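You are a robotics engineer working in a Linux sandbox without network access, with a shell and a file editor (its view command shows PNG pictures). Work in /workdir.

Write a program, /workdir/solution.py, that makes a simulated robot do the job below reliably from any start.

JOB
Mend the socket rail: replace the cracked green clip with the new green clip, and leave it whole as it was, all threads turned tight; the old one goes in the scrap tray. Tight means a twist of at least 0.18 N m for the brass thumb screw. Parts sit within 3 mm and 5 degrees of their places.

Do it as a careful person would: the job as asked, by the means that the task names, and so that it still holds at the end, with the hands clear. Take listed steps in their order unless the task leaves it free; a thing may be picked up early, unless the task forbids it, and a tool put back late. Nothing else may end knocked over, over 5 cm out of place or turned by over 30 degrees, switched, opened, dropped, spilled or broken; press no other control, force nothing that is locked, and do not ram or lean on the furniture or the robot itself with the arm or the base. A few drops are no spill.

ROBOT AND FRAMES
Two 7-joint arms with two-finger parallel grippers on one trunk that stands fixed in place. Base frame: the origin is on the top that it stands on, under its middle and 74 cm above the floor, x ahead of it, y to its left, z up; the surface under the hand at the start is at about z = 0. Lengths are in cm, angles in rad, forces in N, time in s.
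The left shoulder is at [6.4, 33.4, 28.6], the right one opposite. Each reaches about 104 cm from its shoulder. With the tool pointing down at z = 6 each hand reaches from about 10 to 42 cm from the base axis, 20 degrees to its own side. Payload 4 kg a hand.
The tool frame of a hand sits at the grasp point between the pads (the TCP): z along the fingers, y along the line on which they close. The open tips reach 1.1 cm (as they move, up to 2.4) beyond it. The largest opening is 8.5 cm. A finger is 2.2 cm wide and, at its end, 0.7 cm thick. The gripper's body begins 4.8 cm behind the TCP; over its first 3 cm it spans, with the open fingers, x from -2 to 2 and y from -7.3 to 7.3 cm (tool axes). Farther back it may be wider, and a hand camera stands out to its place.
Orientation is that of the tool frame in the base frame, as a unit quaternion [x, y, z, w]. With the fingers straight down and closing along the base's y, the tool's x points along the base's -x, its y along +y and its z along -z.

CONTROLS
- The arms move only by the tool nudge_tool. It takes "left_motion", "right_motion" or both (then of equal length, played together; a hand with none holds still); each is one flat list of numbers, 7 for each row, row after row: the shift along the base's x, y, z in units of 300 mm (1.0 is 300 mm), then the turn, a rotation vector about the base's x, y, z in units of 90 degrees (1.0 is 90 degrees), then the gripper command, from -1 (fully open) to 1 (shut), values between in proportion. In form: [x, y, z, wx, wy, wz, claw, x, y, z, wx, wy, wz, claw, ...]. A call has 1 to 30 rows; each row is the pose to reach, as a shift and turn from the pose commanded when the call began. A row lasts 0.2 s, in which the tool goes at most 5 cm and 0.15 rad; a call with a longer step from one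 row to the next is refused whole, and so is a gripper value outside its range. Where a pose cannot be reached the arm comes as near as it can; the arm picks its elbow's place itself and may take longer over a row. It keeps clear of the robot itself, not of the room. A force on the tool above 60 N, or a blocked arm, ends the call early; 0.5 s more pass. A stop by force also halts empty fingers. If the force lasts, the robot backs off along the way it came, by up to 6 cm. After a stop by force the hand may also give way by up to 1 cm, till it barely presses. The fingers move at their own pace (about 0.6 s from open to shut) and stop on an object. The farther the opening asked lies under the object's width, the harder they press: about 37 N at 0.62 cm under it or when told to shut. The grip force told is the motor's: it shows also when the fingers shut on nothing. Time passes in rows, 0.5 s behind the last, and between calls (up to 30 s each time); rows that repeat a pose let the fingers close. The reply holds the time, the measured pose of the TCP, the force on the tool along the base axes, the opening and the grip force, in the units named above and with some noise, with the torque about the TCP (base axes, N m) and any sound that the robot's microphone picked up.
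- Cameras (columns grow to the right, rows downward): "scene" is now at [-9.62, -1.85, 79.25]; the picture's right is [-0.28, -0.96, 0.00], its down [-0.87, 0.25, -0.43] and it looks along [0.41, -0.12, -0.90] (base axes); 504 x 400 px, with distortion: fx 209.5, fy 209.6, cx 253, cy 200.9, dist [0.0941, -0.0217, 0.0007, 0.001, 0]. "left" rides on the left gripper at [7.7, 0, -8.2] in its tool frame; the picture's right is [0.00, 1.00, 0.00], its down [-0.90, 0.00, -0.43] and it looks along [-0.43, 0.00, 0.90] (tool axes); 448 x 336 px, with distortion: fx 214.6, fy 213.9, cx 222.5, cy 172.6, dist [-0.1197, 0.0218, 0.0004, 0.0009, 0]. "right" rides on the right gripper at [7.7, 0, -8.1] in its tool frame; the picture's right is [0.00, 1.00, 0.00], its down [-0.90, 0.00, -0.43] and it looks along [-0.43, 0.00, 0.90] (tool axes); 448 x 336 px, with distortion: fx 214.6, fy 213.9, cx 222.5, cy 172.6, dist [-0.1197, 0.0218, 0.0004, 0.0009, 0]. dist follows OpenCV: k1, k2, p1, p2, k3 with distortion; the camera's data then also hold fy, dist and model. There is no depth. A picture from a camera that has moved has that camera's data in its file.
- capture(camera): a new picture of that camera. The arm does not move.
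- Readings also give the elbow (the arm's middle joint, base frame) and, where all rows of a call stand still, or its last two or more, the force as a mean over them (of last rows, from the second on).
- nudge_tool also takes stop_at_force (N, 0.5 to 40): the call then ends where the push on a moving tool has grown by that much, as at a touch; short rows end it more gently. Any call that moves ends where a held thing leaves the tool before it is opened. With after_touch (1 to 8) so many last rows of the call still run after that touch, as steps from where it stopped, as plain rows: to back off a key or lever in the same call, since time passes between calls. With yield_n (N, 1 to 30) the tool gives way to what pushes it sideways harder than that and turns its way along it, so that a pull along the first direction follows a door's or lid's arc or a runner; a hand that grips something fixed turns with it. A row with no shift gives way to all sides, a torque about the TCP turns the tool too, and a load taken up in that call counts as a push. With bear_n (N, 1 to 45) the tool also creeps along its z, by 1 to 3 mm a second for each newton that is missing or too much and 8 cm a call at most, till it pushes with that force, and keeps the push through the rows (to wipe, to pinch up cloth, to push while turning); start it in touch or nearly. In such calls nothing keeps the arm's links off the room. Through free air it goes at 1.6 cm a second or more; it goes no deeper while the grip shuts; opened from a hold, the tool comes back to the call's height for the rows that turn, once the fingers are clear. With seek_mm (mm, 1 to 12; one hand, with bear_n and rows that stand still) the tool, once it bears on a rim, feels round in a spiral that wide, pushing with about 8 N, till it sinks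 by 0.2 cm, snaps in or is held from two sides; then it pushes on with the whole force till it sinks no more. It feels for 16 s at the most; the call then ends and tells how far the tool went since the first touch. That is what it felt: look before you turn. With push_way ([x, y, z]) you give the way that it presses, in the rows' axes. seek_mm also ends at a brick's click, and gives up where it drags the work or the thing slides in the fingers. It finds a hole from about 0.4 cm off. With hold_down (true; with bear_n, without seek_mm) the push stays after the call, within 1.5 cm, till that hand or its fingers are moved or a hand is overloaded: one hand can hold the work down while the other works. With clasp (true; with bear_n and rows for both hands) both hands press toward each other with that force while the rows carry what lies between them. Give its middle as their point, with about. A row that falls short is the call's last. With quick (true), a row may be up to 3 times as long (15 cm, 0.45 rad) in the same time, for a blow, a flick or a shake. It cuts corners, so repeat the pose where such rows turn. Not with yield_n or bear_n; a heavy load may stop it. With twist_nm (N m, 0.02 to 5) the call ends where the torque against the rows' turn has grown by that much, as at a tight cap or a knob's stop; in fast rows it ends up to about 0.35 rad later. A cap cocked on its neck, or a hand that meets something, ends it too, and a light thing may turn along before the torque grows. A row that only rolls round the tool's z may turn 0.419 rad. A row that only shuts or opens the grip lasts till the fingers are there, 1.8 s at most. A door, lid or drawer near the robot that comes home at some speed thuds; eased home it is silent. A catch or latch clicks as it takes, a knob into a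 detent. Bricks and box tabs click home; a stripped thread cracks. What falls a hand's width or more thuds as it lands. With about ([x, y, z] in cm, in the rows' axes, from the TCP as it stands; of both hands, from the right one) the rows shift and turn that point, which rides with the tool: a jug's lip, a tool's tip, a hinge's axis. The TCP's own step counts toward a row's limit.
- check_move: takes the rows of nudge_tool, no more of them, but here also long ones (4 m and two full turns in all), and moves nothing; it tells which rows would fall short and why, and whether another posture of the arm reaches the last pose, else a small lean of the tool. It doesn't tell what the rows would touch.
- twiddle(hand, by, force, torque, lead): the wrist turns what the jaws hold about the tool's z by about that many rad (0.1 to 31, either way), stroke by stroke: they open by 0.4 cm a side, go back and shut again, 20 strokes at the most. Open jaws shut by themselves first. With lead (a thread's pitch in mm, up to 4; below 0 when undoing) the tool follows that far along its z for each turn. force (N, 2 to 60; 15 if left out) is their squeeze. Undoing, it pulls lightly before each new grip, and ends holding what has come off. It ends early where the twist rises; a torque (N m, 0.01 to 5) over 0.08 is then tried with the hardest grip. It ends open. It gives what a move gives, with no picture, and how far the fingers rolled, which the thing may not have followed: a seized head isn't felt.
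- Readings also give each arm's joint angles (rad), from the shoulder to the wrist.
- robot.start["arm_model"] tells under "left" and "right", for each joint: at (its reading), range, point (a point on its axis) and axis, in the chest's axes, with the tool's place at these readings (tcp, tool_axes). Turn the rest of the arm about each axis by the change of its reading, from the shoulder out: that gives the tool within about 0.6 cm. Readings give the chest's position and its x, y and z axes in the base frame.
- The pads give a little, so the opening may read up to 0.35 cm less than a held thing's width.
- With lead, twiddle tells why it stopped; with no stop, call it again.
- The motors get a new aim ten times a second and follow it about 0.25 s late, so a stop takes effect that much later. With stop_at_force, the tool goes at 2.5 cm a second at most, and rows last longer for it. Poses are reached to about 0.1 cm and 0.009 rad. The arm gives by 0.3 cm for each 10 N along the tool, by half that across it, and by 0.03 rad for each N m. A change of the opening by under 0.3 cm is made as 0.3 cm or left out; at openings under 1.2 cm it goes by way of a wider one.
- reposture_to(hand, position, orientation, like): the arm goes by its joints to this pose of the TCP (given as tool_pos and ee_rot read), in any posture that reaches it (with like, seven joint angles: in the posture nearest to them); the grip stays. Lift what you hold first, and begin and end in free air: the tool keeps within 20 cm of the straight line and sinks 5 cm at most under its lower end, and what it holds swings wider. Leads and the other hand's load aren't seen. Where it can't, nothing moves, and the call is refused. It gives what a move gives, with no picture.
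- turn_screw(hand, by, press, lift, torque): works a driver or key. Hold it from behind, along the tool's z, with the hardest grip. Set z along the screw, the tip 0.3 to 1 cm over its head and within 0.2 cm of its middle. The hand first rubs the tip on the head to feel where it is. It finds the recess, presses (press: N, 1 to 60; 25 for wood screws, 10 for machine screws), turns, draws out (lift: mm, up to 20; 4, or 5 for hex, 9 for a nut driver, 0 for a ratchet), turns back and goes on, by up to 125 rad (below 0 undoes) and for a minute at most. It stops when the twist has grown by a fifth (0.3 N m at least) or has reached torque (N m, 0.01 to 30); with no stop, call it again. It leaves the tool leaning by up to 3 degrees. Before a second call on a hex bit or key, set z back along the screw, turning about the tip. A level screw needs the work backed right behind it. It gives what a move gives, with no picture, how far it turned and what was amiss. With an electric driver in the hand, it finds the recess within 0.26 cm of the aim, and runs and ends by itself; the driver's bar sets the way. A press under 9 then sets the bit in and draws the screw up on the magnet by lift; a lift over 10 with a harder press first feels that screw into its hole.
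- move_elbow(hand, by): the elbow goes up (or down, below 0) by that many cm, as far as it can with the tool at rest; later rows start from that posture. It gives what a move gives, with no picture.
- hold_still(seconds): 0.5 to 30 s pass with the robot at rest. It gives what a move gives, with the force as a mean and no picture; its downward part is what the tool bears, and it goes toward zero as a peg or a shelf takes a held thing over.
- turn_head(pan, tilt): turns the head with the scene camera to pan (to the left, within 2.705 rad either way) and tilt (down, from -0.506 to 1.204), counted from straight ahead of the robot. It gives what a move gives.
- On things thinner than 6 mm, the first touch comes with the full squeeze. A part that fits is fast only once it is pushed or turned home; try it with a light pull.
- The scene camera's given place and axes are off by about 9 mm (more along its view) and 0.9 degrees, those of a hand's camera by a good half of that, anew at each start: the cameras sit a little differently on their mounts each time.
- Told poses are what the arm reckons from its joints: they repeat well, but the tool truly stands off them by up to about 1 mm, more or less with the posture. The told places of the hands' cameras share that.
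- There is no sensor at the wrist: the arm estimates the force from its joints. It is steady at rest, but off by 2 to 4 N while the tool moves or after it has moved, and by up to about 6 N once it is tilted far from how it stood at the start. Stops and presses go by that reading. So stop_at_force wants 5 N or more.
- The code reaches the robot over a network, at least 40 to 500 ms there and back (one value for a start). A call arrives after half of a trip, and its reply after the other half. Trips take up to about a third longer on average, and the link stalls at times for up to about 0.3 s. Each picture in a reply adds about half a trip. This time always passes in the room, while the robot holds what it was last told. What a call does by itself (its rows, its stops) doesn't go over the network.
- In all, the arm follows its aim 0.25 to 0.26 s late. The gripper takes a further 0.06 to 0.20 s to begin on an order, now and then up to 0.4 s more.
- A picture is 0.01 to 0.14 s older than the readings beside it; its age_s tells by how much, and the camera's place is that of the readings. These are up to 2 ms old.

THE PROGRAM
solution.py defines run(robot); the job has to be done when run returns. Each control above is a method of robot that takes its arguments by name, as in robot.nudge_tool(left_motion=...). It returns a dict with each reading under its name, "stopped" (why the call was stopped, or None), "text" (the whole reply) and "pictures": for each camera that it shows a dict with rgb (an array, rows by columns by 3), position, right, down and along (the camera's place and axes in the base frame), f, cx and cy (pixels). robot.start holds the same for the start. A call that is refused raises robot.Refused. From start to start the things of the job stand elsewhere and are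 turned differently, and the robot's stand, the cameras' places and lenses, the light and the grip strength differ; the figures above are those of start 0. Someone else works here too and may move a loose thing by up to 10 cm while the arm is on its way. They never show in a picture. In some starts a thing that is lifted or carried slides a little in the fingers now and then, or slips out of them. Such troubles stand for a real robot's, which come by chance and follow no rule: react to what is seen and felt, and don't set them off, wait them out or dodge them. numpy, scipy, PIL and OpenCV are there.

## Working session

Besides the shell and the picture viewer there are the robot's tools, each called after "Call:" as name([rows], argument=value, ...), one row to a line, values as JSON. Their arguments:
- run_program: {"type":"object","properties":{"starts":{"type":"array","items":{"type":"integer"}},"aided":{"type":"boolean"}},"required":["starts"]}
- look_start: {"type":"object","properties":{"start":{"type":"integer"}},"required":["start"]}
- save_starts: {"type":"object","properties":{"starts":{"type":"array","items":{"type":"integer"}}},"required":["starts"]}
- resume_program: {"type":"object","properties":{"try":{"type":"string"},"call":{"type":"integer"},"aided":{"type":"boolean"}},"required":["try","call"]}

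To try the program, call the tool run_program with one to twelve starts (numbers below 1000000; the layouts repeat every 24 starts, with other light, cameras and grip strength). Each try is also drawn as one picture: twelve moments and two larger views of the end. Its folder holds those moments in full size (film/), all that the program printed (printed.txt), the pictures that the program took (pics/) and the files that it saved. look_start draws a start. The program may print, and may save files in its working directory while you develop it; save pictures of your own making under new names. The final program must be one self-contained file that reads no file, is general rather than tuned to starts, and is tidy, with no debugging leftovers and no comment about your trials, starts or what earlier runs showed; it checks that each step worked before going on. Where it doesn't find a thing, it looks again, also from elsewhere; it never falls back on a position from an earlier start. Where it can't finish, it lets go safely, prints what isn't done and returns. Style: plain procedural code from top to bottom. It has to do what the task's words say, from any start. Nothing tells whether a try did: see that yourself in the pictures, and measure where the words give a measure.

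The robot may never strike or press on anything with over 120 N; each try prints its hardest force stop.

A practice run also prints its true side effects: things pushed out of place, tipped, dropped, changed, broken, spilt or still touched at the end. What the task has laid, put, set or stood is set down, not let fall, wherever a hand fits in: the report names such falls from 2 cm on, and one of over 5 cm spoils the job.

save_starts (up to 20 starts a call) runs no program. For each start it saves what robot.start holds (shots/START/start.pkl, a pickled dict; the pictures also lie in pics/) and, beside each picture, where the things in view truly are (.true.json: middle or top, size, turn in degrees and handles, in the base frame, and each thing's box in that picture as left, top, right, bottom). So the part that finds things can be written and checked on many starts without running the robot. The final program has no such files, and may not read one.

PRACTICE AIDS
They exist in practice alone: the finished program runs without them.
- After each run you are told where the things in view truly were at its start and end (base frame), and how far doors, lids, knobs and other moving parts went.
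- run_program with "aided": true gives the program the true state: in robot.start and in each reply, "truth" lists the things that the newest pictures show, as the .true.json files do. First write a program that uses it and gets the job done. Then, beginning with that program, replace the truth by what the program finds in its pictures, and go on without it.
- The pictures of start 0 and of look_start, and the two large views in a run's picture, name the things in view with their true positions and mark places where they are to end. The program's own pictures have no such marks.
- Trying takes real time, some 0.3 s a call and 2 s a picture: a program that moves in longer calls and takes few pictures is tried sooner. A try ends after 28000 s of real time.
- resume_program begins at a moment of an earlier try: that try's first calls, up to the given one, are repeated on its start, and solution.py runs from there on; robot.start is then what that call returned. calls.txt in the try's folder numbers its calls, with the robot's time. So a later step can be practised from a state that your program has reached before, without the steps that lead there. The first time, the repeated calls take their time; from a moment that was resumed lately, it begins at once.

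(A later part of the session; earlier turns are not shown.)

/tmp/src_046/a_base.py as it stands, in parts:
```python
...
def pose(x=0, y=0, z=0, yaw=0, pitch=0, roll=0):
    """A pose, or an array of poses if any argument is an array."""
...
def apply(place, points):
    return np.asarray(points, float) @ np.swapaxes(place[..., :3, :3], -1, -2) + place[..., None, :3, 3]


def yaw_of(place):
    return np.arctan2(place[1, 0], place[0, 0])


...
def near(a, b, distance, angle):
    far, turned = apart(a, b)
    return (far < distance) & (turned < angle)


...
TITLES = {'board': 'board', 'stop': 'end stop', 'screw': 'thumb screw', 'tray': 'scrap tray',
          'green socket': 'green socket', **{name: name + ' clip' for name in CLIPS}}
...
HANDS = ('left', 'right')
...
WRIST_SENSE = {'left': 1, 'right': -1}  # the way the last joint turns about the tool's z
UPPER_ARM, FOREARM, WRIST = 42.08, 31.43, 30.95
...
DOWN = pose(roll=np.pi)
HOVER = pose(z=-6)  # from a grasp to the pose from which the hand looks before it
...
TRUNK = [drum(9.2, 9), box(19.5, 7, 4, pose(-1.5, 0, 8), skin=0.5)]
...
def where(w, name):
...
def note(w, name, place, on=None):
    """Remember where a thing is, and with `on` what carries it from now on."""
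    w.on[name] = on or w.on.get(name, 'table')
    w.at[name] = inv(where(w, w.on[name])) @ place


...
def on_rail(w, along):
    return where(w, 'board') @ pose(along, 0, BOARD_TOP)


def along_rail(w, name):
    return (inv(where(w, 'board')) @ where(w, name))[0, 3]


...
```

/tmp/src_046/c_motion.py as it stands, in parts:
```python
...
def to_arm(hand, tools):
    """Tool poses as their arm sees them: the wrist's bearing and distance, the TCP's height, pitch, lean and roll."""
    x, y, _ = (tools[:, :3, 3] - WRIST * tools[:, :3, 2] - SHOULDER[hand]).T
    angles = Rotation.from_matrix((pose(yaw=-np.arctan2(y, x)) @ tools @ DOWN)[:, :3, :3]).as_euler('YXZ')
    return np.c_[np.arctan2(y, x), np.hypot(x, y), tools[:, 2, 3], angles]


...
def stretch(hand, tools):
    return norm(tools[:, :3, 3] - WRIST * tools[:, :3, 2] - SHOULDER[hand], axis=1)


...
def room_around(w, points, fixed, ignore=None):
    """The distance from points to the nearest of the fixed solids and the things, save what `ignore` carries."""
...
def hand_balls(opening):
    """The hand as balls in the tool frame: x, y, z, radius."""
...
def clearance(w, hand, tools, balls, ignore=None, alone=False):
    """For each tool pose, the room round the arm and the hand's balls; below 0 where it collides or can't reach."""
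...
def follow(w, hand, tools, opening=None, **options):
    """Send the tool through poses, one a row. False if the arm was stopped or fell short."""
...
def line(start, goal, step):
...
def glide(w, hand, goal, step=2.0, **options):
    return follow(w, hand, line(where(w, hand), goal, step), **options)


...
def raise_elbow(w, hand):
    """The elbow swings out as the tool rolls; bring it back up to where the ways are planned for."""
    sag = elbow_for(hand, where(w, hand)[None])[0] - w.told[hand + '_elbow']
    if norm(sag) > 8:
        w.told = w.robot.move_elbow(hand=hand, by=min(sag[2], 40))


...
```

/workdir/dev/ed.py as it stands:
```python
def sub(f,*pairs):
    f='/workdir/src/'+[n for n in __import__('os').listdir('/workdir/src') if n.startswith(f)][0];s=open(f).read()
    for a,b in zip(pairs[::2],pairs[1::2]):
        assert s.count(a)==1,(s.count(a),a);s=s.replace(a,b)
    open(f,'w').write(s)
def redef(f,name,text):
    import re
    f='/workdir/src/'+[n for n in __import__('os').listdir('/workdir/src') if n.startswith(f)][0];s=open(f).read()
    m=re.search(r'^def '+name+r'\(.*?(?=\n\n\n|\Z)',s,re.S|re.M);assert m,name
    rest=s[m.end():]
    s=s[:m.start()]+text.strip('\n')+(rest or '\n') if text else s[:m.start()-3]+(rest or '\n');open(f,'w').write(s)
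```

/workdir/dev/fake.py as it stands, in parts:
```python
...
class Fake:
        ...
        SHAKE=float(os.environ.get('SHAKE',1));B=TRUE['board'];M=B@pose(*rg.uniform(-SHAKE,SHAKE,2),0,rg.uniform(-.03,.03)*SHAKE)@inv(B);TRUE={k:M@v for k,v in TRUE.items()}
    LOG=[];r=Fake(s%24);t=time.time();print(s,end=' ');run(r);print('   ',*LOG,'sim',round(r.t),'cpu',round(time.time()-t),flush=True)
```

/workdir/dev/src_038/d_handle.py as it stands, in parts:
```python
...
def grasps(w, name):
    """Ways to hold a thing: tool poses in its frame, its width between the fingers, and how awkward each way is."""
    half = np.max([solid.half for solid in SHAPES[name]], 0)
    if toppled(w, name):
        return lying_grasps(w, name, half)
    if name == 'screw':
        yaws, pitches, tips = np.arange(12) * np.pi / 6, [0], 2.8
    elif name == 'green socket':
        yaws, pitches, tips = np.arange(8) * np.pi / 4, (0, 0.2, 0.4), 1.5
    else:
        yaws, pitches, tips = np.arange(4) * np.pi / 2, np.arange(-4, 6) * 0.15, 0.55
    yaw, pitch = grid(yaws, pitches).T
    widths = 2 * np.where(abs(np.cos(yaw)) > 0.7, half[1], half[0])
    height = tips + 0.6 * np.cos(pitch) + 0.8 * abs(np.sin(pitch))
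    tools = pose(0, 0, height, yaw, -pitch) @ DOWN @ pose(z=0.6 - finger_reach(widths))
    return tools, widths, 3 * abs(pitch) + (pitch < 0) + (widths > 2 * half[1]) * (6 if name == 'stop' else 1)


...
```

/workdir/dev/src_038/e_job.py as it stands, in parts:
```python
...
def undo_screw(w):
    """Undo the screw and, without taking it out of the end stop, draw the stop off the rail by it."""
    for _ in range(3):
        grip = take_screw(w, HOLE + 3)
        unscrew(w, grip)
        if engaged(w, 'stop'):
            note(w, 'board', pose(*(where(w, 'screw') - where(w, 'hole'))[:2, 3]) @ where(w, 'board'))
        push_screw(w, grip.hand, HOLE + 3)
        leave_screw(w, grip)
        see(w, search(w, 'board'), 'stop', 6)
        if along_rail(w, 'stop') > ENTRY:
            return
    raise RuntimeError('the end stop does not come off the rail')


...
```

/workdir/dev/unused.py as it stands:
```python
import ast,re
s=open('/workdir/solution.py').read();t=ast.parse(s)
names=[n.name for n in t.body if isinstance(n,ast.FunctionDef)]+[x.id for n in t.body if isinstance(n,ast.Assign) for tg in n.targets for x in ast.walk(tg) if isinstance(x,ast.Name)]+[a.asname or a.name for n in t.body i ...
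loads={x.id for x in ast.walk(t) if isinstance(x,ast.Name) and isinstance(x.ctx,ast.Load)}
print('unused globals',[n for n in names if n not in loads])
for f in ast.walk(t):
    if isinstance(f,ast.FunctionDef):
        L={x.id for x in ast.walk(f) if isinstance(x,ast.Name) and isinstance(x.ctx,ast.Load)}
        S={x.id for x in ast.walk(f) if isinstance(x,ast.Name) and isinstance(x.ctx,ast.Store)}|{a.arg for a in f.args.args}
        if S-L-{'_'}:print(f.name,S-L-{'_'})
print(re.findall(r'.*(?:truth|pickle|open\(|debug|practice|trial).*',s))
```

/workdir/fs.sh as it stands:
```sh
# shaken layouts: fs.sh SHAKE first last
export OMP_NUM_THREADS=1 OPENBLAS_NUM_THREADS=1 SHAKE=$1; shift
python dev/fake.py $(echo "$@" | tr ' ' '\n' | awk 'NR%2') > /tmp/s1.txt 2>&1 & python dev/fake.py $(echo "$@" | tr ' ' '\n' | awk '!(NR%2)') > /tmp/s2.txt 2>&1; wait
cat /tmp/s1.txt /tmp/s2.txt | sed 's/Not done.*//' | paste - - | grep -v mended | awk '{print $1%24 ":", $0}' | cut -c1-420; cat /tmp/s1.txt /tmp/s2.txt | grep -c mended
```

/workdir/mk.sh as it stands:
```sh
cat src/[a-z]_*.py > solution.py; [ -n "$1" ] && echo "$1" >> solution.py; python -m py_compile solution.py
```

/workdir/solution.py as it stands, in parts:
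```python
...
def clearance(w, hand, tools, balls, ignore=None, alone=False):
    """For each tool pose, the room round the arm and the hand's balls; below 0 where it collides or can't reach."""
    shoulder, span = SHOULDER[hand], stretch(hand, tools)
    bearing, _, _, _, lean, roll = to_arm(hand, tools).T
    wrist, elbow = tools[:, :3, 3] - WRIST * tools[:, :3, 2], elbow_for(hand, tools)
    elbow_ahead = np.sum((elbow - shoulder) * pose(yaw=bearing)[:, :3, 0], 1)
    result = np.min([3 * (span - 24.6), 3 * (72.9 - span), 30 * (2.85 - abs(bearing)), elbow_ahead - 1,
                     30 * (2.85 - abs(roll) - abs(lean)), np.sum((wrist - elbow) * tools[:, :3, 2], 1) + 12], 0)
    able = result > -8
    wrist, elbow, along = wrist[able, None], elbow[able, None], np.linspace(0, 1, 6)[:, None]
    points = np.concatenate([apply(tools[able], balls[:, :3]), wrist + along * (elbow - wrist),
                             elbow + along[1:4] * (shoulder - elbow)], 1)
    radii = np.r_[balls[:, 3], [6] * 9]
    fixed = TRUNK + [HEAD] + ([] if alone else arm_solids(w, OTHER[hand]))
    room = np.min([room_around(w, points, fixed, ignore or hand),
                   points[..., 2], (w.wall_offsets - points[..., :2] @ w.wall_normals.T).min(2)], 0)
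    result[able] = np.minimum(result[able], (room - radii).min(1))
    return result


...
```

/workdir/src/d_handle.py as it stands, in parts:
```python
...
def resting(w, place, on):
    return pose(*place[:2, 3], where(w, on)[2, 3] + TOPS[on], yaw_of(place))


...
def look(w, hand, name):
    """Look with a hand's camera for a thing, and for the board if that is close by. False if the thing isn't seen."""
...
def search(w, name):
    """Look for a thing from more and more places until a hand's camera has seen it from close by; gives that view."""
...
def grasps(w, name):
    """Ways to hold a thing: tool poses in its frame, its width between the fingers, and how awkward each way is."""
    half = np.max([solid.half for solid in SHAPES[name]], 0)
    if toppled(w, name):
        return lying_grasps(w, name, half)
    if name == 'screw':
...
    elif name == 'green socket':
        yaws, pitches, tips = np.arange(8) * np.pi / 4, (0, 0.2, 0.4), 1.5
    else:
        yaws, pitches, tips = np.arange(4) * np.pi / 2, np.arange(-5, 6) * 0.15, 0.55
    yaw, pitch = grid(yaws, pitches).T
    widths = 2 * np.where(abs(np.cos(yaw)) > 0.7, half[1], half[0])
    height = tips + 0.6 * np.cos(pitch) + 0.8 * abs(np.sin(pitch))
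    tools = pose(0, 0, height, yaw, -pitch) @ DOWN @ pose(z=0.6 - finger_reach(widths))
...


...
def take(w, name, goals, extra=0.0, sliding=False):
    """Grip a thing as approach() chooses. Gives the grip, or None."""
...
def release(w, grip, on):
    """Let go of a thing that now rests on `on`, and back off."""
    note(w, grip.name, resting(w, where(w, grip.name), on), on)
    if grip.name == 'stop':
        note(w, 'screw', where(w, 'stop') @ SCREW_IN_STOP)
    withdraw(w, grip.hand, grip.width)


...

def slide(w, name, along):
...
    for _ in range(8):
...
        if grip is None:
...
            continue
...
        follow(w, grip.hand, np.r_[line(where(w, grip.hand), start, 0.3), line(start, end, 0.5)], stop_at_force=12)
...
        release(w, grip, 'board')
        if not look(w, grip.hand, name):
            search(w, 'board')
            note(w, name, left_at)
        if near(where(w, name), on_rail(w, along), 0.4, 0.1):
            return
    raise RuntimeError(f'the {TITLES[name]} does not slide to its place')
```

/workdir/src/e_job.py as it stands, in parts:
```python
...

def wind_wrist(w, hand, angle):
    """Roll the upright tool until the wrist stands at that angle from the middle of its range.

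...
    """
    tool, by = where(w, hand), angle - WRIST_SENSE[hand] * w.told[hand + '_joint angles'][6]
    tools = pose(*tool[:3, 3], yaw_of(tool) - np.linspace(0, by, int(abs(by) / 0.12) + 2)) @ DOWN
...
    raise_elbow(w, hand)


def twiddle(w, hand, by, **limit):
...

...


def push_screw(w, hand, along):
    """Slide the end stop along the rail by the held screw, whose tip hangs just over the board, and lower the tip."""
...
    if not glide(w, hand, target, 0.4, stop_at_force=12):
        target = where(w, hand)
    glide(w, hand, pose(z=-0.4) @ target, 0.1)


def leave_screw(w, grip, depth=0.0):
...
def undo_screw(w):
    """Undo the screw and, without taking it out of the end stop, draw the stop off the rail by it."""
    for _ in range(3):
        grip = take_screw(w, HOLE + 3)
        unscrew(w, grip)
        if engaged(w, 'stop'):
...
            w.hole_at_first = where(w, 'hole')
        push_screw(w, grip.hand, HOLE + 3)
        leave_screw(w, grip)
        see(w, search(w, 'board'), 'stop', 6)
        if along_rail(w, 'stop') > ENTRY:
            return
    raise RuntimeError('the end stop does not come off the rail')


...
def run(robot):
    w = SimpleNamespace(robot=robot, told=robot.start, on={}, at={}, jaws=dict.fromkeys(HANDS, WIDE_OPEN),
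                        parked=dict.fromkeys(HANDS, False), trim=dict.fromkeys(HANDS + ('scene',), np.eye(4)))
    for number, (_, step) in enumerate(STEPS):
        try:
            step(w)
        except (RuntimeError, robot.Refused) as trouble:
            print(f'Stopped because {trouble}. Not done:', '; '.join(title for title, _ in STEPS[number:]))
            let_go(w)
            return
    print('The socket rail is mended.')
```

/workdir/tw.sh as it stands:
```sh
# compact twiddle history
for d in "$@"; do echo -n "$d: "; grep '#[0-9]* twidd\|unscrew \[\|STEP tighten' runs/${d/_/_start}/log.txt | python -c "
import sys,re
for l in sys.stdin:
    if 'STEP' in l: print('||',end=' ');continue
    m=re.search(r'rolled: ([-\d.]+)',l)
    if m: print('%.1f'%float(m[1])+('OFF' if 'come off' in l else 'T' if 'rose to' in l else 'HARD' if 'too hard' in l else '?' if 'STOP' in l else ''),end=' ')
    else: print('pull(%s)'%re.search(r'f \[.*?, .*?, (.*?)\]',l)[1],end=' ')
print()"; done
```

```bash
cd /workdir && cp -r src /tmp/src_046 && python - <<'E'
import sys; sys.path.insert(0,'dev')
from ed import *
redef('e','wind_wrist','''
def wind_wrist(w, hand, angle):
    """Roll the upright tool until the wrist stands at that angle from the middle of its range.

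    An arm that is all folded up or stretched out has no room for turning, so there the tool leans a little.
    """
    tool, by = where(w, hand), angle - WRIST_SENSE[hand] * w.told[hand + '_joint angles'][6]
    tools = pose(*tool[:3, 3], yaw_of(tool) - np.linspace(0, by, int(abs(by) / 0.12) + 2)) @ DOWN
    pivot, span = pose(*tool[:3, 3], to_arm(hand, tools)[0, 0]), stretch(hand, tools)[0]
    tools = pivot @ pose(pitch=(np.clip(span, 26, 72) - span) / WRIST) @ inv(pivot) @ tools
    follow(w, hand, np.r_[line(tool, tools[0], 1), tools[1:]])
    raise_elbow(w, hand)
''')
redef('e','push_screw','''
def off_knob(w, hand, place):
    """The level shift from the knob of the held screw to a place."""
    return pose(*(place - where(w, hand) @ pose(z=1.2))[:2, 3])


def push_screw(w, hand, along):
    """Slide the end stop along the rail by the held screw, whose tip hangs just over the board, and lower the tip."""
    target = off_knob(w, hand, on_rail(w, along)) @ where(w, hand)
    if not glide(w, hand, target, 0.4, stop_at_force=12):
        target = where(w, hand)
    glide(w, hand, pose(z=-0.4) @ target, 0.1)
''')
sub('e',"note(w, 'board', pose(*(where(w, 'screw') - where(w, 'hole'))[:2, 3]) @ where(w, 'board'))",
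 "note(w, 'board', inv(off_knob(w, grip.hand, where(w, 'hole'))) @ where(w, 'board'))")
sub('d',"""    if name == 'screw':
        yaws, pitches, tips = np.arange(12) * np.pi / 6, [0], 2.8
""","""    if name == 'screw':
        yaws, pitches, tips = np.arange(12) * np.pi / 6, np.arange(-3, 4) * 0.04, 2.8
""","np.arange(-4, 6) * 0.15","np.arange(-5, 6) * 0.15",
"""    return tools, widths, 3 * abs(pitch) + (pitch < 0) + (widths > 2 * half[1]) * (6 if name == 'stop' else 1)
""","""    leaning = abs(pitch) * (60 if name == 'screw' else 3) + (pitch < 0)
    return tools, widths, leaning + (widths > 2 * half[1]) * (6 if name == 'stop' else 1)
""")
redef('d','slide','''
def slide(w, name, along):
    """Slide a clip along the rail's line, in stages if need be, and check that the board has not simply come along."""
    stage = along
    for _ in range(8):
        grip = take(w, name, lambda: on_rail(w, np.linspace(along_rail(w, name), stage, 6)), sliding=True)
        if grip is None:
            stage += 0.4 * (along_rail(w, name) - stage)
            continue
        start, end = on_rail(w, np.array([along_rail(w, name), stage])) @ grip.grasp
        follow(w, grip.hand, np.r_[line(where(w, grip.hand), start, 0.3), line(start, end, 0.5)], stop_at_force=12)
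        left_at, stage = resting(w, where(w, name), 'board'), along
        release(w, grip, 'board')
        if not look(w, grip.hand, name):
            search(w, 'board')
            note(w, name, left_at)
        if near(where(w, name), on_rail(w, along), 0.4, 0.1):
            return
    raise RuntimeError(f'the {TITLES[name]} does not slide to its place')
''')
E
timeout 570 bash fs.sh 3 36 43 44 60 67 68 84 91 92 108 115 116 132 139 140 156 163 164; cat /tmp/s1.txt /tmp/s2.txt | sed 's/Not done.*//; s/The socket rail is mended.//' | paste - - | cut -c1-330
```

```text
18
36 	    scr:R60/0 sto:R0/0 (z4>18,9) blu:L0/17 ora:L0/9 cra:L0/9 new:L0/0 (z2>6,-9) gre:L0/11 (z6>6,-9) cra:R180/9 (z4>33,13) new:L0/0 (z5>10,-0) new:L0/9 ora:L0/17 blu:L0/17 sto:L0/17 (z4>13,0) scr:R60/0 sim 513 cpu 5
44 	    scr:R180/5 sto:R180/9 (z4>18,9) blu:R0/-26 ora:R0/-26 cra:NONE cra:L0/0 cra:L0/9 new:L180/9 (z9>3,9) gre:L-45/11 (z6>3,9) cra:R180/9 (z6>33,-1) new:L0/9 (z5>10,-0) new:NONE new:L0/9 new:L0/0 ora:R0/-26 blu:R0/-26 sto:R0/0 (z4>13,-0) scr:R-120/5 sim 556 cpu 13
67 	    scr:R30/-2 sto:R0/0 (z4>18,9) blu:R0/-26 ora:R0/-26 cra:NONE cra:NONE cra:NONE cra:NONE cra:L0/-9 cra:R0/-26 new:L180/9 (z3>3,9) gre:L-45/11 (z6>3,9) cra:R0/-9 (z7>35,0) new:L0/17 (z5>10,-0) new:NONE new:R0/-17 new:NONE new:L0/0 new:L0/-9 ora:R0/-26 blu:R0/-17 sto:R0/0 (z4>13,-0) scr:R-120/2 sim 582 cpu 12
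84 	    scr:R180/0 sto:R0/0 (z4>18,9) blu:R0/0 ora:R0/0 cra:R0/0 new:L0/0 (z4>3,9) gre:L0/11 (z6>3,9) cra:R0/0 (z4>33,13) new:R0/0 (z5>10,-0) new:R0/0 ora:R0/0 blu:R0/0 sto:R0/0 (z4>13,-0) scr:R0/0 sim 470 cpu 6
92 	    scr:R30/0 sto:R0/0 (z4>18,-9) blu:R0/-26 ora:R0/-26 cra:R0/-26 new:L180/0 (z3>6,9) gre:L-45/11 (z6>6,9) cra:R0/0 (z4>33,-1) new:R0/0 (z5>10,0) new:R0/-26 ora:R0/-26 blu:R0/-17 sto:R0/0 (z4>13,-0) scr:R0/0 sim 494 cpu 15
115 	    scr:R30/0 sto:R0/0 (z4>18,9) blu:R0/-17 ora:R0/-17 cra:R0/-26 new:L0/0 (z2>6,9) gre:L-45/11 (z6>6,9) cra:R0/0 (z6>35,0) new:R0/0 (z5>10,-0) new:R0/-26 ora:R0/-17 blu:R0/-17 sto:R0/0 (z4>13,-0) scr:R0/0 sim 482 cpu 7
132 	    scr:R-150/0 sto:R0/0 (z4>18,9) blu:R0/0 ora:R0/0 cra:R0/0 new:L0/-9 (z2>3,-9) gre:L0/11 (z6>3,-9) cra:R0/0 (z4>33,13) new:L0/9 (z5>10,-0) new:L0/9 ora:L0/17 blu:L0/17 sto:L0/17 (z4>13,-0) scr:R60/0 sim 476 cpu 5
140 	    scr:R30/0 sto:R0/0 (z4>18,9) blu:R0/-17 ora:L0/17 cra:L0/9 new:L180/0 (z7>6,9) gre:L-45/11 (z6>6,9) cra:R0/0 (z4>33,-1) new:R0/0 (z5>10,0) new:L0/9 ora:L0/17 blu:L0/26 sto:R0/0 (z4>13,-0) scr:R0/0 sim 505 cpu 13
163 	    scr:R30/0 sto:R0/0 (z4>18,9) blu:R0/-17 ora:R0/-17 cra:R0/-26 new:L0/0 (z2>6,9) gre:L0/23 (z6>6,9) cra:R0/0 (z6>35,0) new:R0/0 (z5>10,-0) new:R0/-26 ora:R0/-17 blu:R0/-17 sto:R0/0 (z4>13,-0) scr:R0/0 sim 479 cpu 9
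43 	    scr:R150/2 sto:R0/0 (z4>18,9) blu:R0/-26 ora:R0/-26 cra:NONE cra:NONE cra:L0/0 cra:R0/-17 new:L0/0 (z2>6,9) gre:L0/23 (z6>6,9) cra:R0/0 (z6>35,0) new:R0/0 (z5>10,-0) new:NONE new:R0/-17 new:L0/0 ora:R0/-26 blu:R0/-17 sto:R0/0 (z4>13,0) scr:R0/0 sim 542 cpu 8
60 	    scr:L0/5 sto:L0/9 (z4>12,9) blu:L0/17 ora:L0/9 cra:L0/9 new:L0/-9 (z5>0,9) gre:L0/11 (z6>0,9) cra:R180/17 (z9>33,13) new:L0/9 (z5>10,0) new:L0/9 ora:L0/17 blu:L0/17 sto:L0/9 (z4>13,0) scr:R60/-7 sim 479 cpu 10
68 	    scr:R30/0 sto:R0/0 (z4>18,9) blu:R0/-17 ora:L0/17 cra:L0/9 new:L180/0 (z7>6,9) gre:L-45/11 (z6>6,9) cra:R0/0 (z6>33,-1) new:R0/0 (z5>10,-0) new:L0/9 ora:L0/17 blu:L0/26 sto:L0/17 (z4>13,-0) scr:R30/0 sim 505 cpu 15
91 	    NOROUTE-visit scr:R30/0 sto:R0/0 (z4>18,9) blu:R0/-17 ora:L0/17 cra:L0/9 new:L180/9 (z2>6,9) gre:L-45/11 (z6>6,9) cra:R0/0 (z6>35,0) new:R0/0 (z5>10,0) new:L0/9 ora:L0/17 blu:L0/26 sto:L0/17 (z4>13,-0) scr:R30/0 sim 512 cpu 14
108 	    scr:R180/0 sto:R0/0 (z4>18,9) blu:R180/9 ora:L0/17 cra:L0/9 new:L0/0 (z1>3,-9) gre:L0/11 (z6>3,-9) cra:R0/0 (z4>33,13) new:L0/9 (z5>10,-0) new:L0/9 ora:L0/17 blu:L0/26 sto:R0/0 (z4>13,-0) scr:R0/0 sim 490 cpu 4
116 	    scr:R30/0 sto:R0/0 (z4>18,9) blu:L0/17 ora:L0/17 cra:L0/9 new:L180/0 (z9>9,9) gre:L-45/11 (z6>9,9) cra:R0/0 (z6>33,-1) new:R0/0 (z5>10,-0) new:L0/9 ora:L0/17 blu:L0/17 sto:L0/9 (z4>13,-0) scr:R30/0 sim 502 cpu 14
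139 	    scr:R30/0 sto:R0/0 (z4>18,9) blu:R0/-26 ora:L0/17 cra:L0/9 new:L0/0 (z2>6,9) gre:L0/11 (z6>6,9) cra:R0/0 (z6>35,0) new:R0/0 (z5>10,0) new:L0/9 ora:L0/17 blu:R0/-17 sto:R0/0 (z4>13,-0) scr:R0/0 sim 513 cpu 6
156 	    scr:L0/2 sto:L0/9 (z4>12,9) blu:L0/17 ora:L0/9 cra:L0/0 new:L0/-17 (z5>-3,9) gre:L0/11 (z6>-3,9) cra:R180/17 (z9>33,13) new:L0/0 (z5>10,-0) new:L0/0 ora:L0/9 blu:L0/17 sto:L0/9 (z4>13,-0) scr:L0/7 sim 468 cpu 10
164 	    NOROUTE-visit scr:R180/5 sto:R180/9 (z4>18,9) blu:R0/-26 ora:R0/-26 cra:NONE cra:L0/0 cra:L0/9 new:L180/9 (z9>3,9) gre:L-45/11 (z6>3,9) cra:R180/9 (z7>33,-1) new:L0/9 (z5>10,0) new:NONE new:L0/9 new:L0/0 ora:R0/-26 blu:R0/-26 sto:R0/0 (z4>13,-0) scr:R-120/5 sim 557 cpu 22
```

```bash
cd /workdir && bash mk.sh && sed -i 's/3 \* (span - 24.6), 3 \* (72.9 - span)/3 * (span - 27), 3 * (71.5 - span)/; s/np.clip(span, 26, 72)/np.clip(span, 28.4, 70.6)/' solution.py && grep -n "span - 27\|28.4" solution.py
```

```text
560:    result = np.min([3 * (span - 27), 3 * (71.5 - span), 30 * (2.85 - abs(bearing)), elbow_ahead - 1,
1194:    tools = pivot @ pose(pitch=(np.clip(span, 28.4, 70.6) - span) / WRIST) @ inv(pivot) @ tools
```

Call:
run_program(starts=[115,516], aided=true)

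```text
start 115: the program ran to its end; ended at 1046 s after 413 calls; force stops 0; side effects: none; picture: runs/047_start115/film.png
truly, at the start (base frame, cm): socket rail board middle [22.5, -32.8, 1.9], turned -41.0 degrees; red clip middle [10.4, -22.3, 3.6], turned -41.0 degrees; red-banded socket middle [10.4, -22.3, 5.6], turned -41.0 degrees; white clip middle [13.3, -24.8, 3.6], turned -41.0 degrees; white-banded socket middle [13.3, -24.8, 5.6], turned -41.0 degrees; yellow clip middle [16.1, -27.3, 3.6], turned -41.0 degrees; yellow-banded socket middle [16.1, -27.3, 5.6], turned -41.0 degrees; green clip middle [-3.5, -14.6, 1.4], turned -69.0 degrees; green-banded socket middle [19.0, -29.8, 5.6], turned -41.0 degrees; orange clip middle [21.9, -32.3, 3.6], turned -41.0 degrees; orange-banded socket middle [21.9, -32.3, 5.6], turned -41.0 degrees; blue clip middle [24.8, -34.8, 3.6], turned -41.0 degrees; blue-banded socket middle [24.8, -34.8, 5.6], turned -41.0 degrees; end stop middle [28.1, -37.7, 3.0], turned -41.0 degrees; brass thumb screw middle [28.9, -38.4, 3.8], turned -41.0 degrees; cracked green clip middle [19.0, -29.8, 3.6], turned -41.0 degrees
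truly, at the end (base frame, cm): socket rail board middle [23.0, -32.8, 1.9], turned -40.0 degrees; red clip middle [10.6, -22.6, 3.6], turned -40.0 degrees; red-banded socket middle [10.7, -22.6, 5.6], turned -37.0 degrees; white clip middle [13.6, -25.0, 3.6], turned -40.0 degrees; white-banded socket middle [13.6, -25.1, 5.6], turned -39.0 degrees; yellow clip middle [16.5, -27.5, 3.6], turned -40.0 degrees; yellow-banded socket middle [16.5, -27.5, 5.6], turned -39.0 degrees; green clip middle [19.5, -29.9, 3.6], turned -40.0 degrees; green-banded socket middle [19.5, -30.0, 5.6], turned -42.0 degrees; orange clip middle [22.5, -32.3, 3.6], turned -39.0 degrees; orange-banded socket middle [22.5, -32.3, 5.6], turned -41.0 degrees; blue clip middle [25.4, -34.7, 3.6], turned -39.0 degrees; blue-banded socket middle [25.4, -34.8, 5.6], turned -39.0 degrees; end stop middle [28.8, -37.5, 3.0], turned -40.0 degrees; brass thumb screw middle [29.6, -38.2, 3.8], turned -163.0 degrees; cracked green clip middle [48.3, -54.7, 1.8], turned 75.0 degrees
The socket rail is mended.

start 516: the program ran to its end; ended at 848 s after 307 calls; force stops 0; side effects: none; picture: runs/047_start516/film.png
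truly, at the start (base frame, cm): socket rail board middle [27.7, -26.8, 1.9], turned -76.0 degrees; red clip middle [23.8, -11.2, 3.6], turned -76.0 degrees; red-banded socket middle [23.8, -11.2, 5.6], turned -76.0 degrees; white clip middle [24.7, -14.8, 3.6], turned -76.0 degrees; white-banded socket middle [24.7, -14.8, 5.6], turned -76.0 degrees; yellow clip middle [25.6, -18.5, 3.6], turned -76.0 degrees; yellow-banded socket middle [25.6, -18.5, 5.6], turned -76.0 degrees; green clip middle [6.4, -9.0, 1.4], turned -67.0 degrees; green-banded socket middle [26.6, -22.2, 5.6], turned -76.0 degrees; orange clip middle [27.5, -25.9, 3.6], turned -76.0 degrees; orange-banded socket middle [27.5, -25.9, 5.6], turned -76.0 degrees; blue clip middle [28.5, -29.6, 3.6], turned -76.0 degrees; blue-banded socket middle [28.5, -29.6, 5.6], turned -76.0 degrees; end stop middle [29.6, -33.9, 3.0], turned -76.0 degrees; brass thumb screw middle [29.8, -35.0, 3.8], turned -76.0 degrees; cracked green clip middle [26.6, -22.2, 3.6], turned -76.0 degrees
truly, at the end (base frame, cm): socket rail board middle [27.8, -27.3, 1.9], turned -76.0 degrees; red clip middle [23.9, -11.7, 3.6], turned -76.0 degrees; red-banded socket middle [23.8, -11.7, 5.6], turned -74.0 degrees; white clip middle [24.8, -15.3, 3.6], turned -76.0 degrees; white-banded socket middle [24.8, -15.4, 5.6], turned -77.0 degrees; yellow clip middle [25.7, -19.0, 3.6], turned -76.0 degrees; yellow-banded socket middle [25.7, -19.0, 5.6], turned -74.0 degrees; green clip middle [26.6, -22.8, 3.6], turned -76.0 degrees; green-banded socket middle [26.6, -22.7, 5.6], turned -73.0 degrees; orange clip middle [27.6, -26.5, 3.6], turned -76.0 degrees; orange-banded socket middle [27.5, -26.5, 5.6], turned -77.0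 degrees; blue clip middle [28.5, -30.2, 3.6], turned -76.0 degrees; blue-banded socket middle [28.4, -30.2, 5.6], turned -74.0 degrees; end stop middle [29.6, -34.4, 3.0], turned -75.0 degrees; brass thumb screw middle [29.8, -35.5, 3.8], turned 114.0 degrees; cracked green clip middle [48.1, -55.0, 1.8], turned 15.0 degrees
The socket rail is mended.
```

```bash
cd /workdir && cat src/[a-e]_*.py > solution.py; bash tw.sh 047_115 047_516; for s in 115 516; do grep 'approach [a-z]\|SHORT\|NOTHELD\|MISS' runs/047_start$s/log.txt | grep -v '#' | cut -c8-60 | tr '\n' ';'; echo; done; sed -n '/STEP tighten/,/STEP check/p' runs/047_start115/log.txt | grep -v "inhand" | cut -c1-190
```

```text
047_115: -2.0 -11.5 -11.0 -10.5 pull(-1.3) || 2.0 12.0 12.0 4.4T 0.0T 
047_516: -2.0 -12.0 -12.0 -9.0 pull(-1.0) || 2.0 12.0 12.0 4.6T 0.0T 
approach screw ('right', 30, -5);approach stop ('right', 0, -9);approach blue ('right', 0, -26);approach orange ('right', 0, -26);  see v24 r orange MISS [0.0] at [14.34, -0.06, 2.2] ;approach cracked None;approach cracked None;approach cracked ('left', 0, 0);approach cracked ('right', 0, -26);  see v32 r cracked MISS [0.0] at [9.71, -0.04, 2.2] ;approach new ('left', 180, 9);approach green socket ('left', -45, 11);approach cracked ('right', 0, -9);approach new ('left', 0, 17);approach new None;  see v54 r new MISS [0.03] at [9.61, -0.1, 2.2] y0.2;  see v59 r new MISS [0.16] at [9.79, -0.19, 2.2] y-0;approach new ('right', 0, -26);approach new ('left', 0, 0);  see v65 r orange MISS [0.0] at [14.4, 0.11, 2.2] y0;  see v70 r orange MISS [0.0] at [14.21, -0.02, 2.2] ;approach orange ('right', 0, -26);approach blue ('right', 0, -17);approach stop ('right', 0, 0);SHORT [0.074, 0.002];NOTHELD stop 2.52;NOTHELD stop 2.52;NOTHELD stop 2.52;NOTHELD stop 2.52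;approach stop ('right', 0, 0);SHORT [0.069, 0.004];approach screw ('right', -120, 5);
approach screw ('right', -150, 5);approach stop ('right', 180, 9);approach blue ('left', 0, 26);approach orange ('left', 0, 17);approach cracked ('left', 0, 9);approach new ('left', 0, 0);approach green socket ('left', 0, 11);approach cracked ('right', 180, 17);approach new ('left', 0, 9);approach new ('left', 0, 9);approach orange ('left', 0, 17);approach blue ('left', 0, 26);approach stop ('left', 0, 26);approach screw ('right', -150, 5);
 816.3 STEP tighten the thumb screw call 374
 819.0    #375 nudge r approach/travel [32.42, -41.87, 11.67] f [-0.2, -1.0, -0.4] w 4.72 0.0 sw4 q7 -1.08  
 821.0    #376 nudge r approach/travel [32.81, -42.11, 12.48] f [-0.1, -1.5, -0.8] w 4.72 0.0 sw8 q7 -1.80  
 822.9    #377 nudge r approach/travel [33.24, -42.23, 13.1] f [-0.1, -1.3, 0.5] w 4.72 0.0 sw11 q7 -2.26  
 824.5    #378 nudge r travel/set_jaws [33.24, -42.23, 13.1] f [-0.1, -1.3, 0.4] w 3.92 0.0 sw11 q7 -2.26  
 824.5   see v88 r board ok [1.0] at [22.37, -33.35, 0.0] y-41.9 ERR [0.07, -0.05] dz 0.00 dyaw 0.1 tilt 0
 824.5   see v88 r screw ok [0.93] at [13.79, 0.02, 2.2] y-0.6 ERR [0.05, -0.07] dz 0.00 dyaw -73.6 tilt 0
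 825.6    #380 nudge r take/approach [33.29, -42.42, 13.1] f [0.3, -0.8, 0.1] w 3.92 0.1 sw11 q7 -2.29  
 829.0    #381 nudge r take/approach [32.68, -42.5, 7.06] f [-0.6, -1.6, -0.3] w 3.92 0.1 sw12 q7 -2.13  
 829.0 approach screw ('right', -120, 5)
 830.5    #382 nudge r take/set_jaws [32.7, -42.51, 7.08] f [-0.4, -1.6, -0.2] w 2.56 42.7 sw12 q7 -2.13  
 831.5    #384 nudge r g/tighten_screw [32.74, -42.51, 7.42] f [-1.3, -1.3, -1.4] w 2.56 42.5 sw13 q7 -2.14  
 835.1    #385 nudge r tighten_screw/push_screw [28.77, -39.04, 7.36] f [0.8, -1.9, -2.2] w 2.56 41.9 sw11 q7 -2.20  
 836.6    #386 nudge r tighten_screw/push_screw [28.78, -38.99, 6.99] f [1.7, 0.9, -2.9] w 2.56 42.1 sw11 q7 -2.19  
 839.4    #387 nudge r tighten_screw/screw_in [28.81, -38.93, 7.04] f [1.7, -0.5, 3.8] w 2.56 42.6 sw20 q7 -2.81  
 839.4 off [0.214, 0.024]
 863.6    #388 twidd r screw_in/twiddle [28.99, -38.96, 7.01] f [-1.5, -0.2, -1.5] w 3.82 0.0 sw54 q7 -2.15  !! ['fingers rolled: 2.007', 'strokes: 3']
 868.4    #389 nudge r twiddle/wind_wrist [28.97, -38.92, 7.04] f [1.5, -0.6, -0.4] w 3.82 0.0 sw24 q7 -0.40  
 871.6    #390 nudge r twiddle/wind_wrist [29.03, -39.03, 7.03] f [0.4, -0.4, 0.1] w 3.82 0.0 sw11 q7 0.66  
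 922.0    #391 twidd r screw_in/twiddle [29.69, -38.24, 7.59] f [-1.5, 0.2, -0.3] w 3.85 0.1 sw31 q7 -1.52  !! ['fingers rolled: 12.008', 'strokes: 5']
 926.7    #392 nudge r twiddle/wind_wrist [29.73, -38.28, 7.66] f [1.3, -2.4, 0.2] w 3.85 0.0 sw8 q7 0.15  
 928.9    #393 nudge r twiddle/wind_wrist [29.69, -38.24, 7.62] f [-1.7, -1.7, 0.2] w 3.85 0.0 sw3 q7 0.77  
 980.1    #394 twidd r screw_in/twiddle [29.72, -38.19, 7.51] f [1.6, -0.6, 1.2] w 3.89 0.0 sw27 q7 -1.09  !! ['fingers rolled: 12.008', 'strokes: 5']
 984.9    #395 nudge r twiddle/wind_wrist [29.68, -38.2, 7.47] f [0.3, -0.6, -0.2] w 3.89 0.1 sw6 q7 0.57  
 986.2    #396 nudge r twiddle/wind_wrist [29.77, -38.17, 7.54] f [1.4, -1.4, 0.9] w 3.85 0.0 sw5 q7 0.84  
1005.1    #397 twidd r screw_in/twiddle [29.68, -38.19, 7.49] f [2.3, -2.1, -1.3] w 3.85 0.1 sw36 q7 -1.79 STOP the twist at the wrist rose to the torque asked for !! ['fingers rolled: 4.381
1009.9    #398 nudge r twiddle/wind_wrist [29.71, -38.15, 7.47] f [1.4, 0.8, 0.0] w 3.85 0.0 sw12 q7 -0.14  
1012.4    #399 nudge r twiddle/wind_wrist [29.64, -38.26, 7.55] f [-0.4, -0.7, 0.2] w 3.85 0.0 sw5 q7 0.67  
1024.2    #400 twidd r screw_in/twiddle [29.64, -38.21, 7.46] f [1.0, -1.7, -0.6] w 3.92 0.1 sw6 q7 0.51 STOP the twist at the wrist rose to the torque asked for !! ['fingers rolled: 0.035',
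1025.5    #401 nudge r withdraw/set_jaws [29.64, -38.21, 7.46] f [0.9, -1.7, -0.6] w 3.92 0.1 sw6 q7 0.51  
1027.1    #402 nudge r leave_screw/withdraw [30.07, -38.27, 13.44] f [0.9, -0.8, 0.5] w 3.96 0.2 sw4 q7 0.37  
1028.8    #403 nudge r leave_screw/wind_wrist [30.04, -38.28, 13.45] f [0.4, -0.9, 0.1] w 3.96 0.1 sw4 q7 0.02  
1028.8 STEP check the rail call 403
```

```bash
cd /workdir && python - <<'E'
p='dev/fake.py'; s=open(p).read()
if 'CLIPSHAKE' not in s:
    s=s.replace("    LOG=[];r=Fake(s%24)","""        CLIPSHAKE=float(os.environ.get('CLIPSHAKE',0));ww=SimpleNamespace(on={k:'table' for k in TRUE},at=TRUE)
        for _ in range(200):
            P=TRUE['new']@pose(*rg.uniform(-CLIPSHAKE,CLIPSHAKE,2),0,rg.uniform(-.07,.07)*CLIPSHAKE)
            if room_around(ww,P[None,:3,3]+(0,0,1),TRUNK,'new')[0]>5:TRUE['new']=P;break
    LOG=[];r=Fake(s%24)""").replace("print('   ',*LOG,","print('   ',TRUE['new'][:2,3].round(),round(np.degrees(yaw_of(TRUE['new']))),*LOG,")
    open(p,'w').write(s)
E
CLIPSHAKE=7 bash fs.sh 4 $(seq 240 335) > /tmp/shake.txt 2>&1; cat /tmp/shake.txt
```

```text
Still running in the background as job /tmp/bash_jobs.1000/f3205cfcfb76 (pid 12530).
```

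```bash
for i in $(seq 1 55); do [ -f /tmp/bash_jobs.1000/f3205cfcfb76/rc ] && break; sleep 10; done; cat /tmp/shake.txt; wc -l /tmp/s1.txt /tmp/s2.txt
```

```text
0: 240 Stopped because the thumb screw is out of reach. 	    [ -7. -18.] -89 NOROUTE-visit scr:NONE sim 54 cpu 7
95
   96 /tmp/s1.txt
   96 /tmp/s2.txt
  192 total
```

```bash
cd /workdir && cat > /tmp/why240.py <<'E'
import sys,os
os.environ['SHAKE']='4';os.environ['CLIPSHAKE']='7';sys.argv=['x','240']
src=open('/workdir/dev/fake.py').read()
head,tail=src.split("if __name__=='__main__':")
exec(head)
np.set_printoptions(precision=1,suppress=True,linewidth=200)
def take_screw(w,along):
    place=where(w,'screw');print(place[:3,3],where(w,'leaflet')[:3,3],np.degrees(yaw_of(where(w,'leaflet'))),np.degrees(yaw_of(where(w,'board'))))
    tools,widths,aw=grasps(w,'screw');spins=pose(yaw=np.arange(0,2*np.pi,.4));balls=np.vstack(hand_balls(3.9)@spins)
    for hand in HANDS:
        for g in tools[aw==0][::2]:
            T=np.array([place@g,place@g@HOVER,on_rail(w,along)@g,on_rail(w,along)@g@HOVER])
            P=apply(T,balls[:,:3]);r=room_around(w,P,TRUNK,'screw')-balls[:,3]
            print(hand,round(np.degrees(yaw_of(g))),stretch(hand,T),clearance(w,hand,T,balls,'screw',True),clearance(w,hand,T,hand_balls(3.9),'screw',True),r.min(1),P[0,r[0].argmin()])
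    raise RuntimeError('x')
exec("if 1:"+tail)
E
python /tmp/why240.py | cut -c1-250
```

```text
240 [ 18.5 -28.2   1.6] [ 35.4 -12.5   0. ] -49.45530716866615 -75.58435157365625
left 0 [63.1 64.2 66.2 67.3] [-2.  -2.6 -2.1 -2.3] [0.8 1.5 1.5 1.1] [-2.  -2.6 -2.1 -2.3] [ 12.9 -30.4  23.4]
left 60 [63.1 64.2 66.2 67.3] [-1.9 -2.5 -2.2 -2.5] [0.7 1.8 1.3 1.8] [-1.9 -2.5 -2.2 -2.5] [ 12.6 -29.5  23.4]
left 120 [63.1 64.2 66.2 67.3] [-2.  -2.6 -2.2 -2.5] [0.7 1.8 1.3 1.8] [-2.  -2.6 -2.2 -2.5] [ 13.  -30.6  23.4]
left 180 [63.1 64.2 66.2 67.3] [-7.2 -7.2 -7.3 -7.3] [-7.2 -7.2 -7.3 -7.3] [-2.  -2.6 -2.2 -2.4] [ 12.8 -30.1  23.4]
left -120 [63.1 64.2 66.2 67.3] [-1.9 -2.5 -2.2 -2.5] [-1.8 -2.4 -2.2 -2.5] [-1.9 -2.5 -2.2 -2.5] [ 13.2 -31.1  23.4]
left -60 [63.1 64.2 66.2 67.3] [-2.  -2.6 -2.2 -2.5] [-2.  -2.6 -2.  -2.3] [-2.  -2.6 -2.2 -2.5] [ 12.8 -30.3  23.4]
right 0 [16.  20.  16.4 20.4] [-25.7 -13.9 -24.7 -12.5] [-25.7 -13.9 -24.7 -12.5] [-2.  -2.6 -2.1 -2.3] [ 12.9 -30.4  23.4]
right 60 [16.  20.  16.4 20.4] [-25.7 -13.9 -24.7 -12.5] [-25.7 -13.9 -24.7 -12.5] [-1.9 -2.5 -2.2 -2.5] [ 12.6 -29.5  23.4]
right 120 [16.  20.  16.4 20.4] [-25.7 -13.9 -24.7 -12.5] [-25.7 -13.9 -24.7 -12.5] [-2.  -2.6 -2.2 -2.5] [ 13.  -30.6  23.4]
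right 180 [16.  20.  16.4 20.4] [-25.7 -13.9 -24.7 -12.5] [-25.7 -13.9 -24.7 -12.5] [-2.  -2.6 -2.2 -2.4] [ 12.8 -30.1  23.4]
right -120 [16.  20.  16.4 20.4] [-25.7 -13.9 -24.7 -12.5] [-25.7 -13.9 -24.7 -12.5] [-1.9 -2.5 -2.2 -2.5] [ 13.2 -31.1  23.4]
right -60 [16.  20.  16.4 20.4] [-25.7 -13.9 -24.7 -12.5] [-25.7 -13.9 -24.7 -12.5] [-2.  -2.6 -2.2 -2.5] [ 12.8 -30.3  23.4]
Stopped because x. Not done: undo the thumb screw; set the end stop aside; slide the clips off; fetch the new clip; move the socket to the new clip; scrap the cracked clip; slide the clips on; put the end stop back; tighten the thumb screw; check the
    [ -7. -18.] -89 NOROUTE-visit sim 54 cpu 7
```

```bash
cd /workdir && cat src/[a-e]_*.py > solution.py && python -m py_compile solution.py && awk 'length>120' solution.py; python dev/unused.py; cp solution.py dev/solution_048.py; wc -l solution.py
```

```text
unused globals []
[]
1394 solution.py
```

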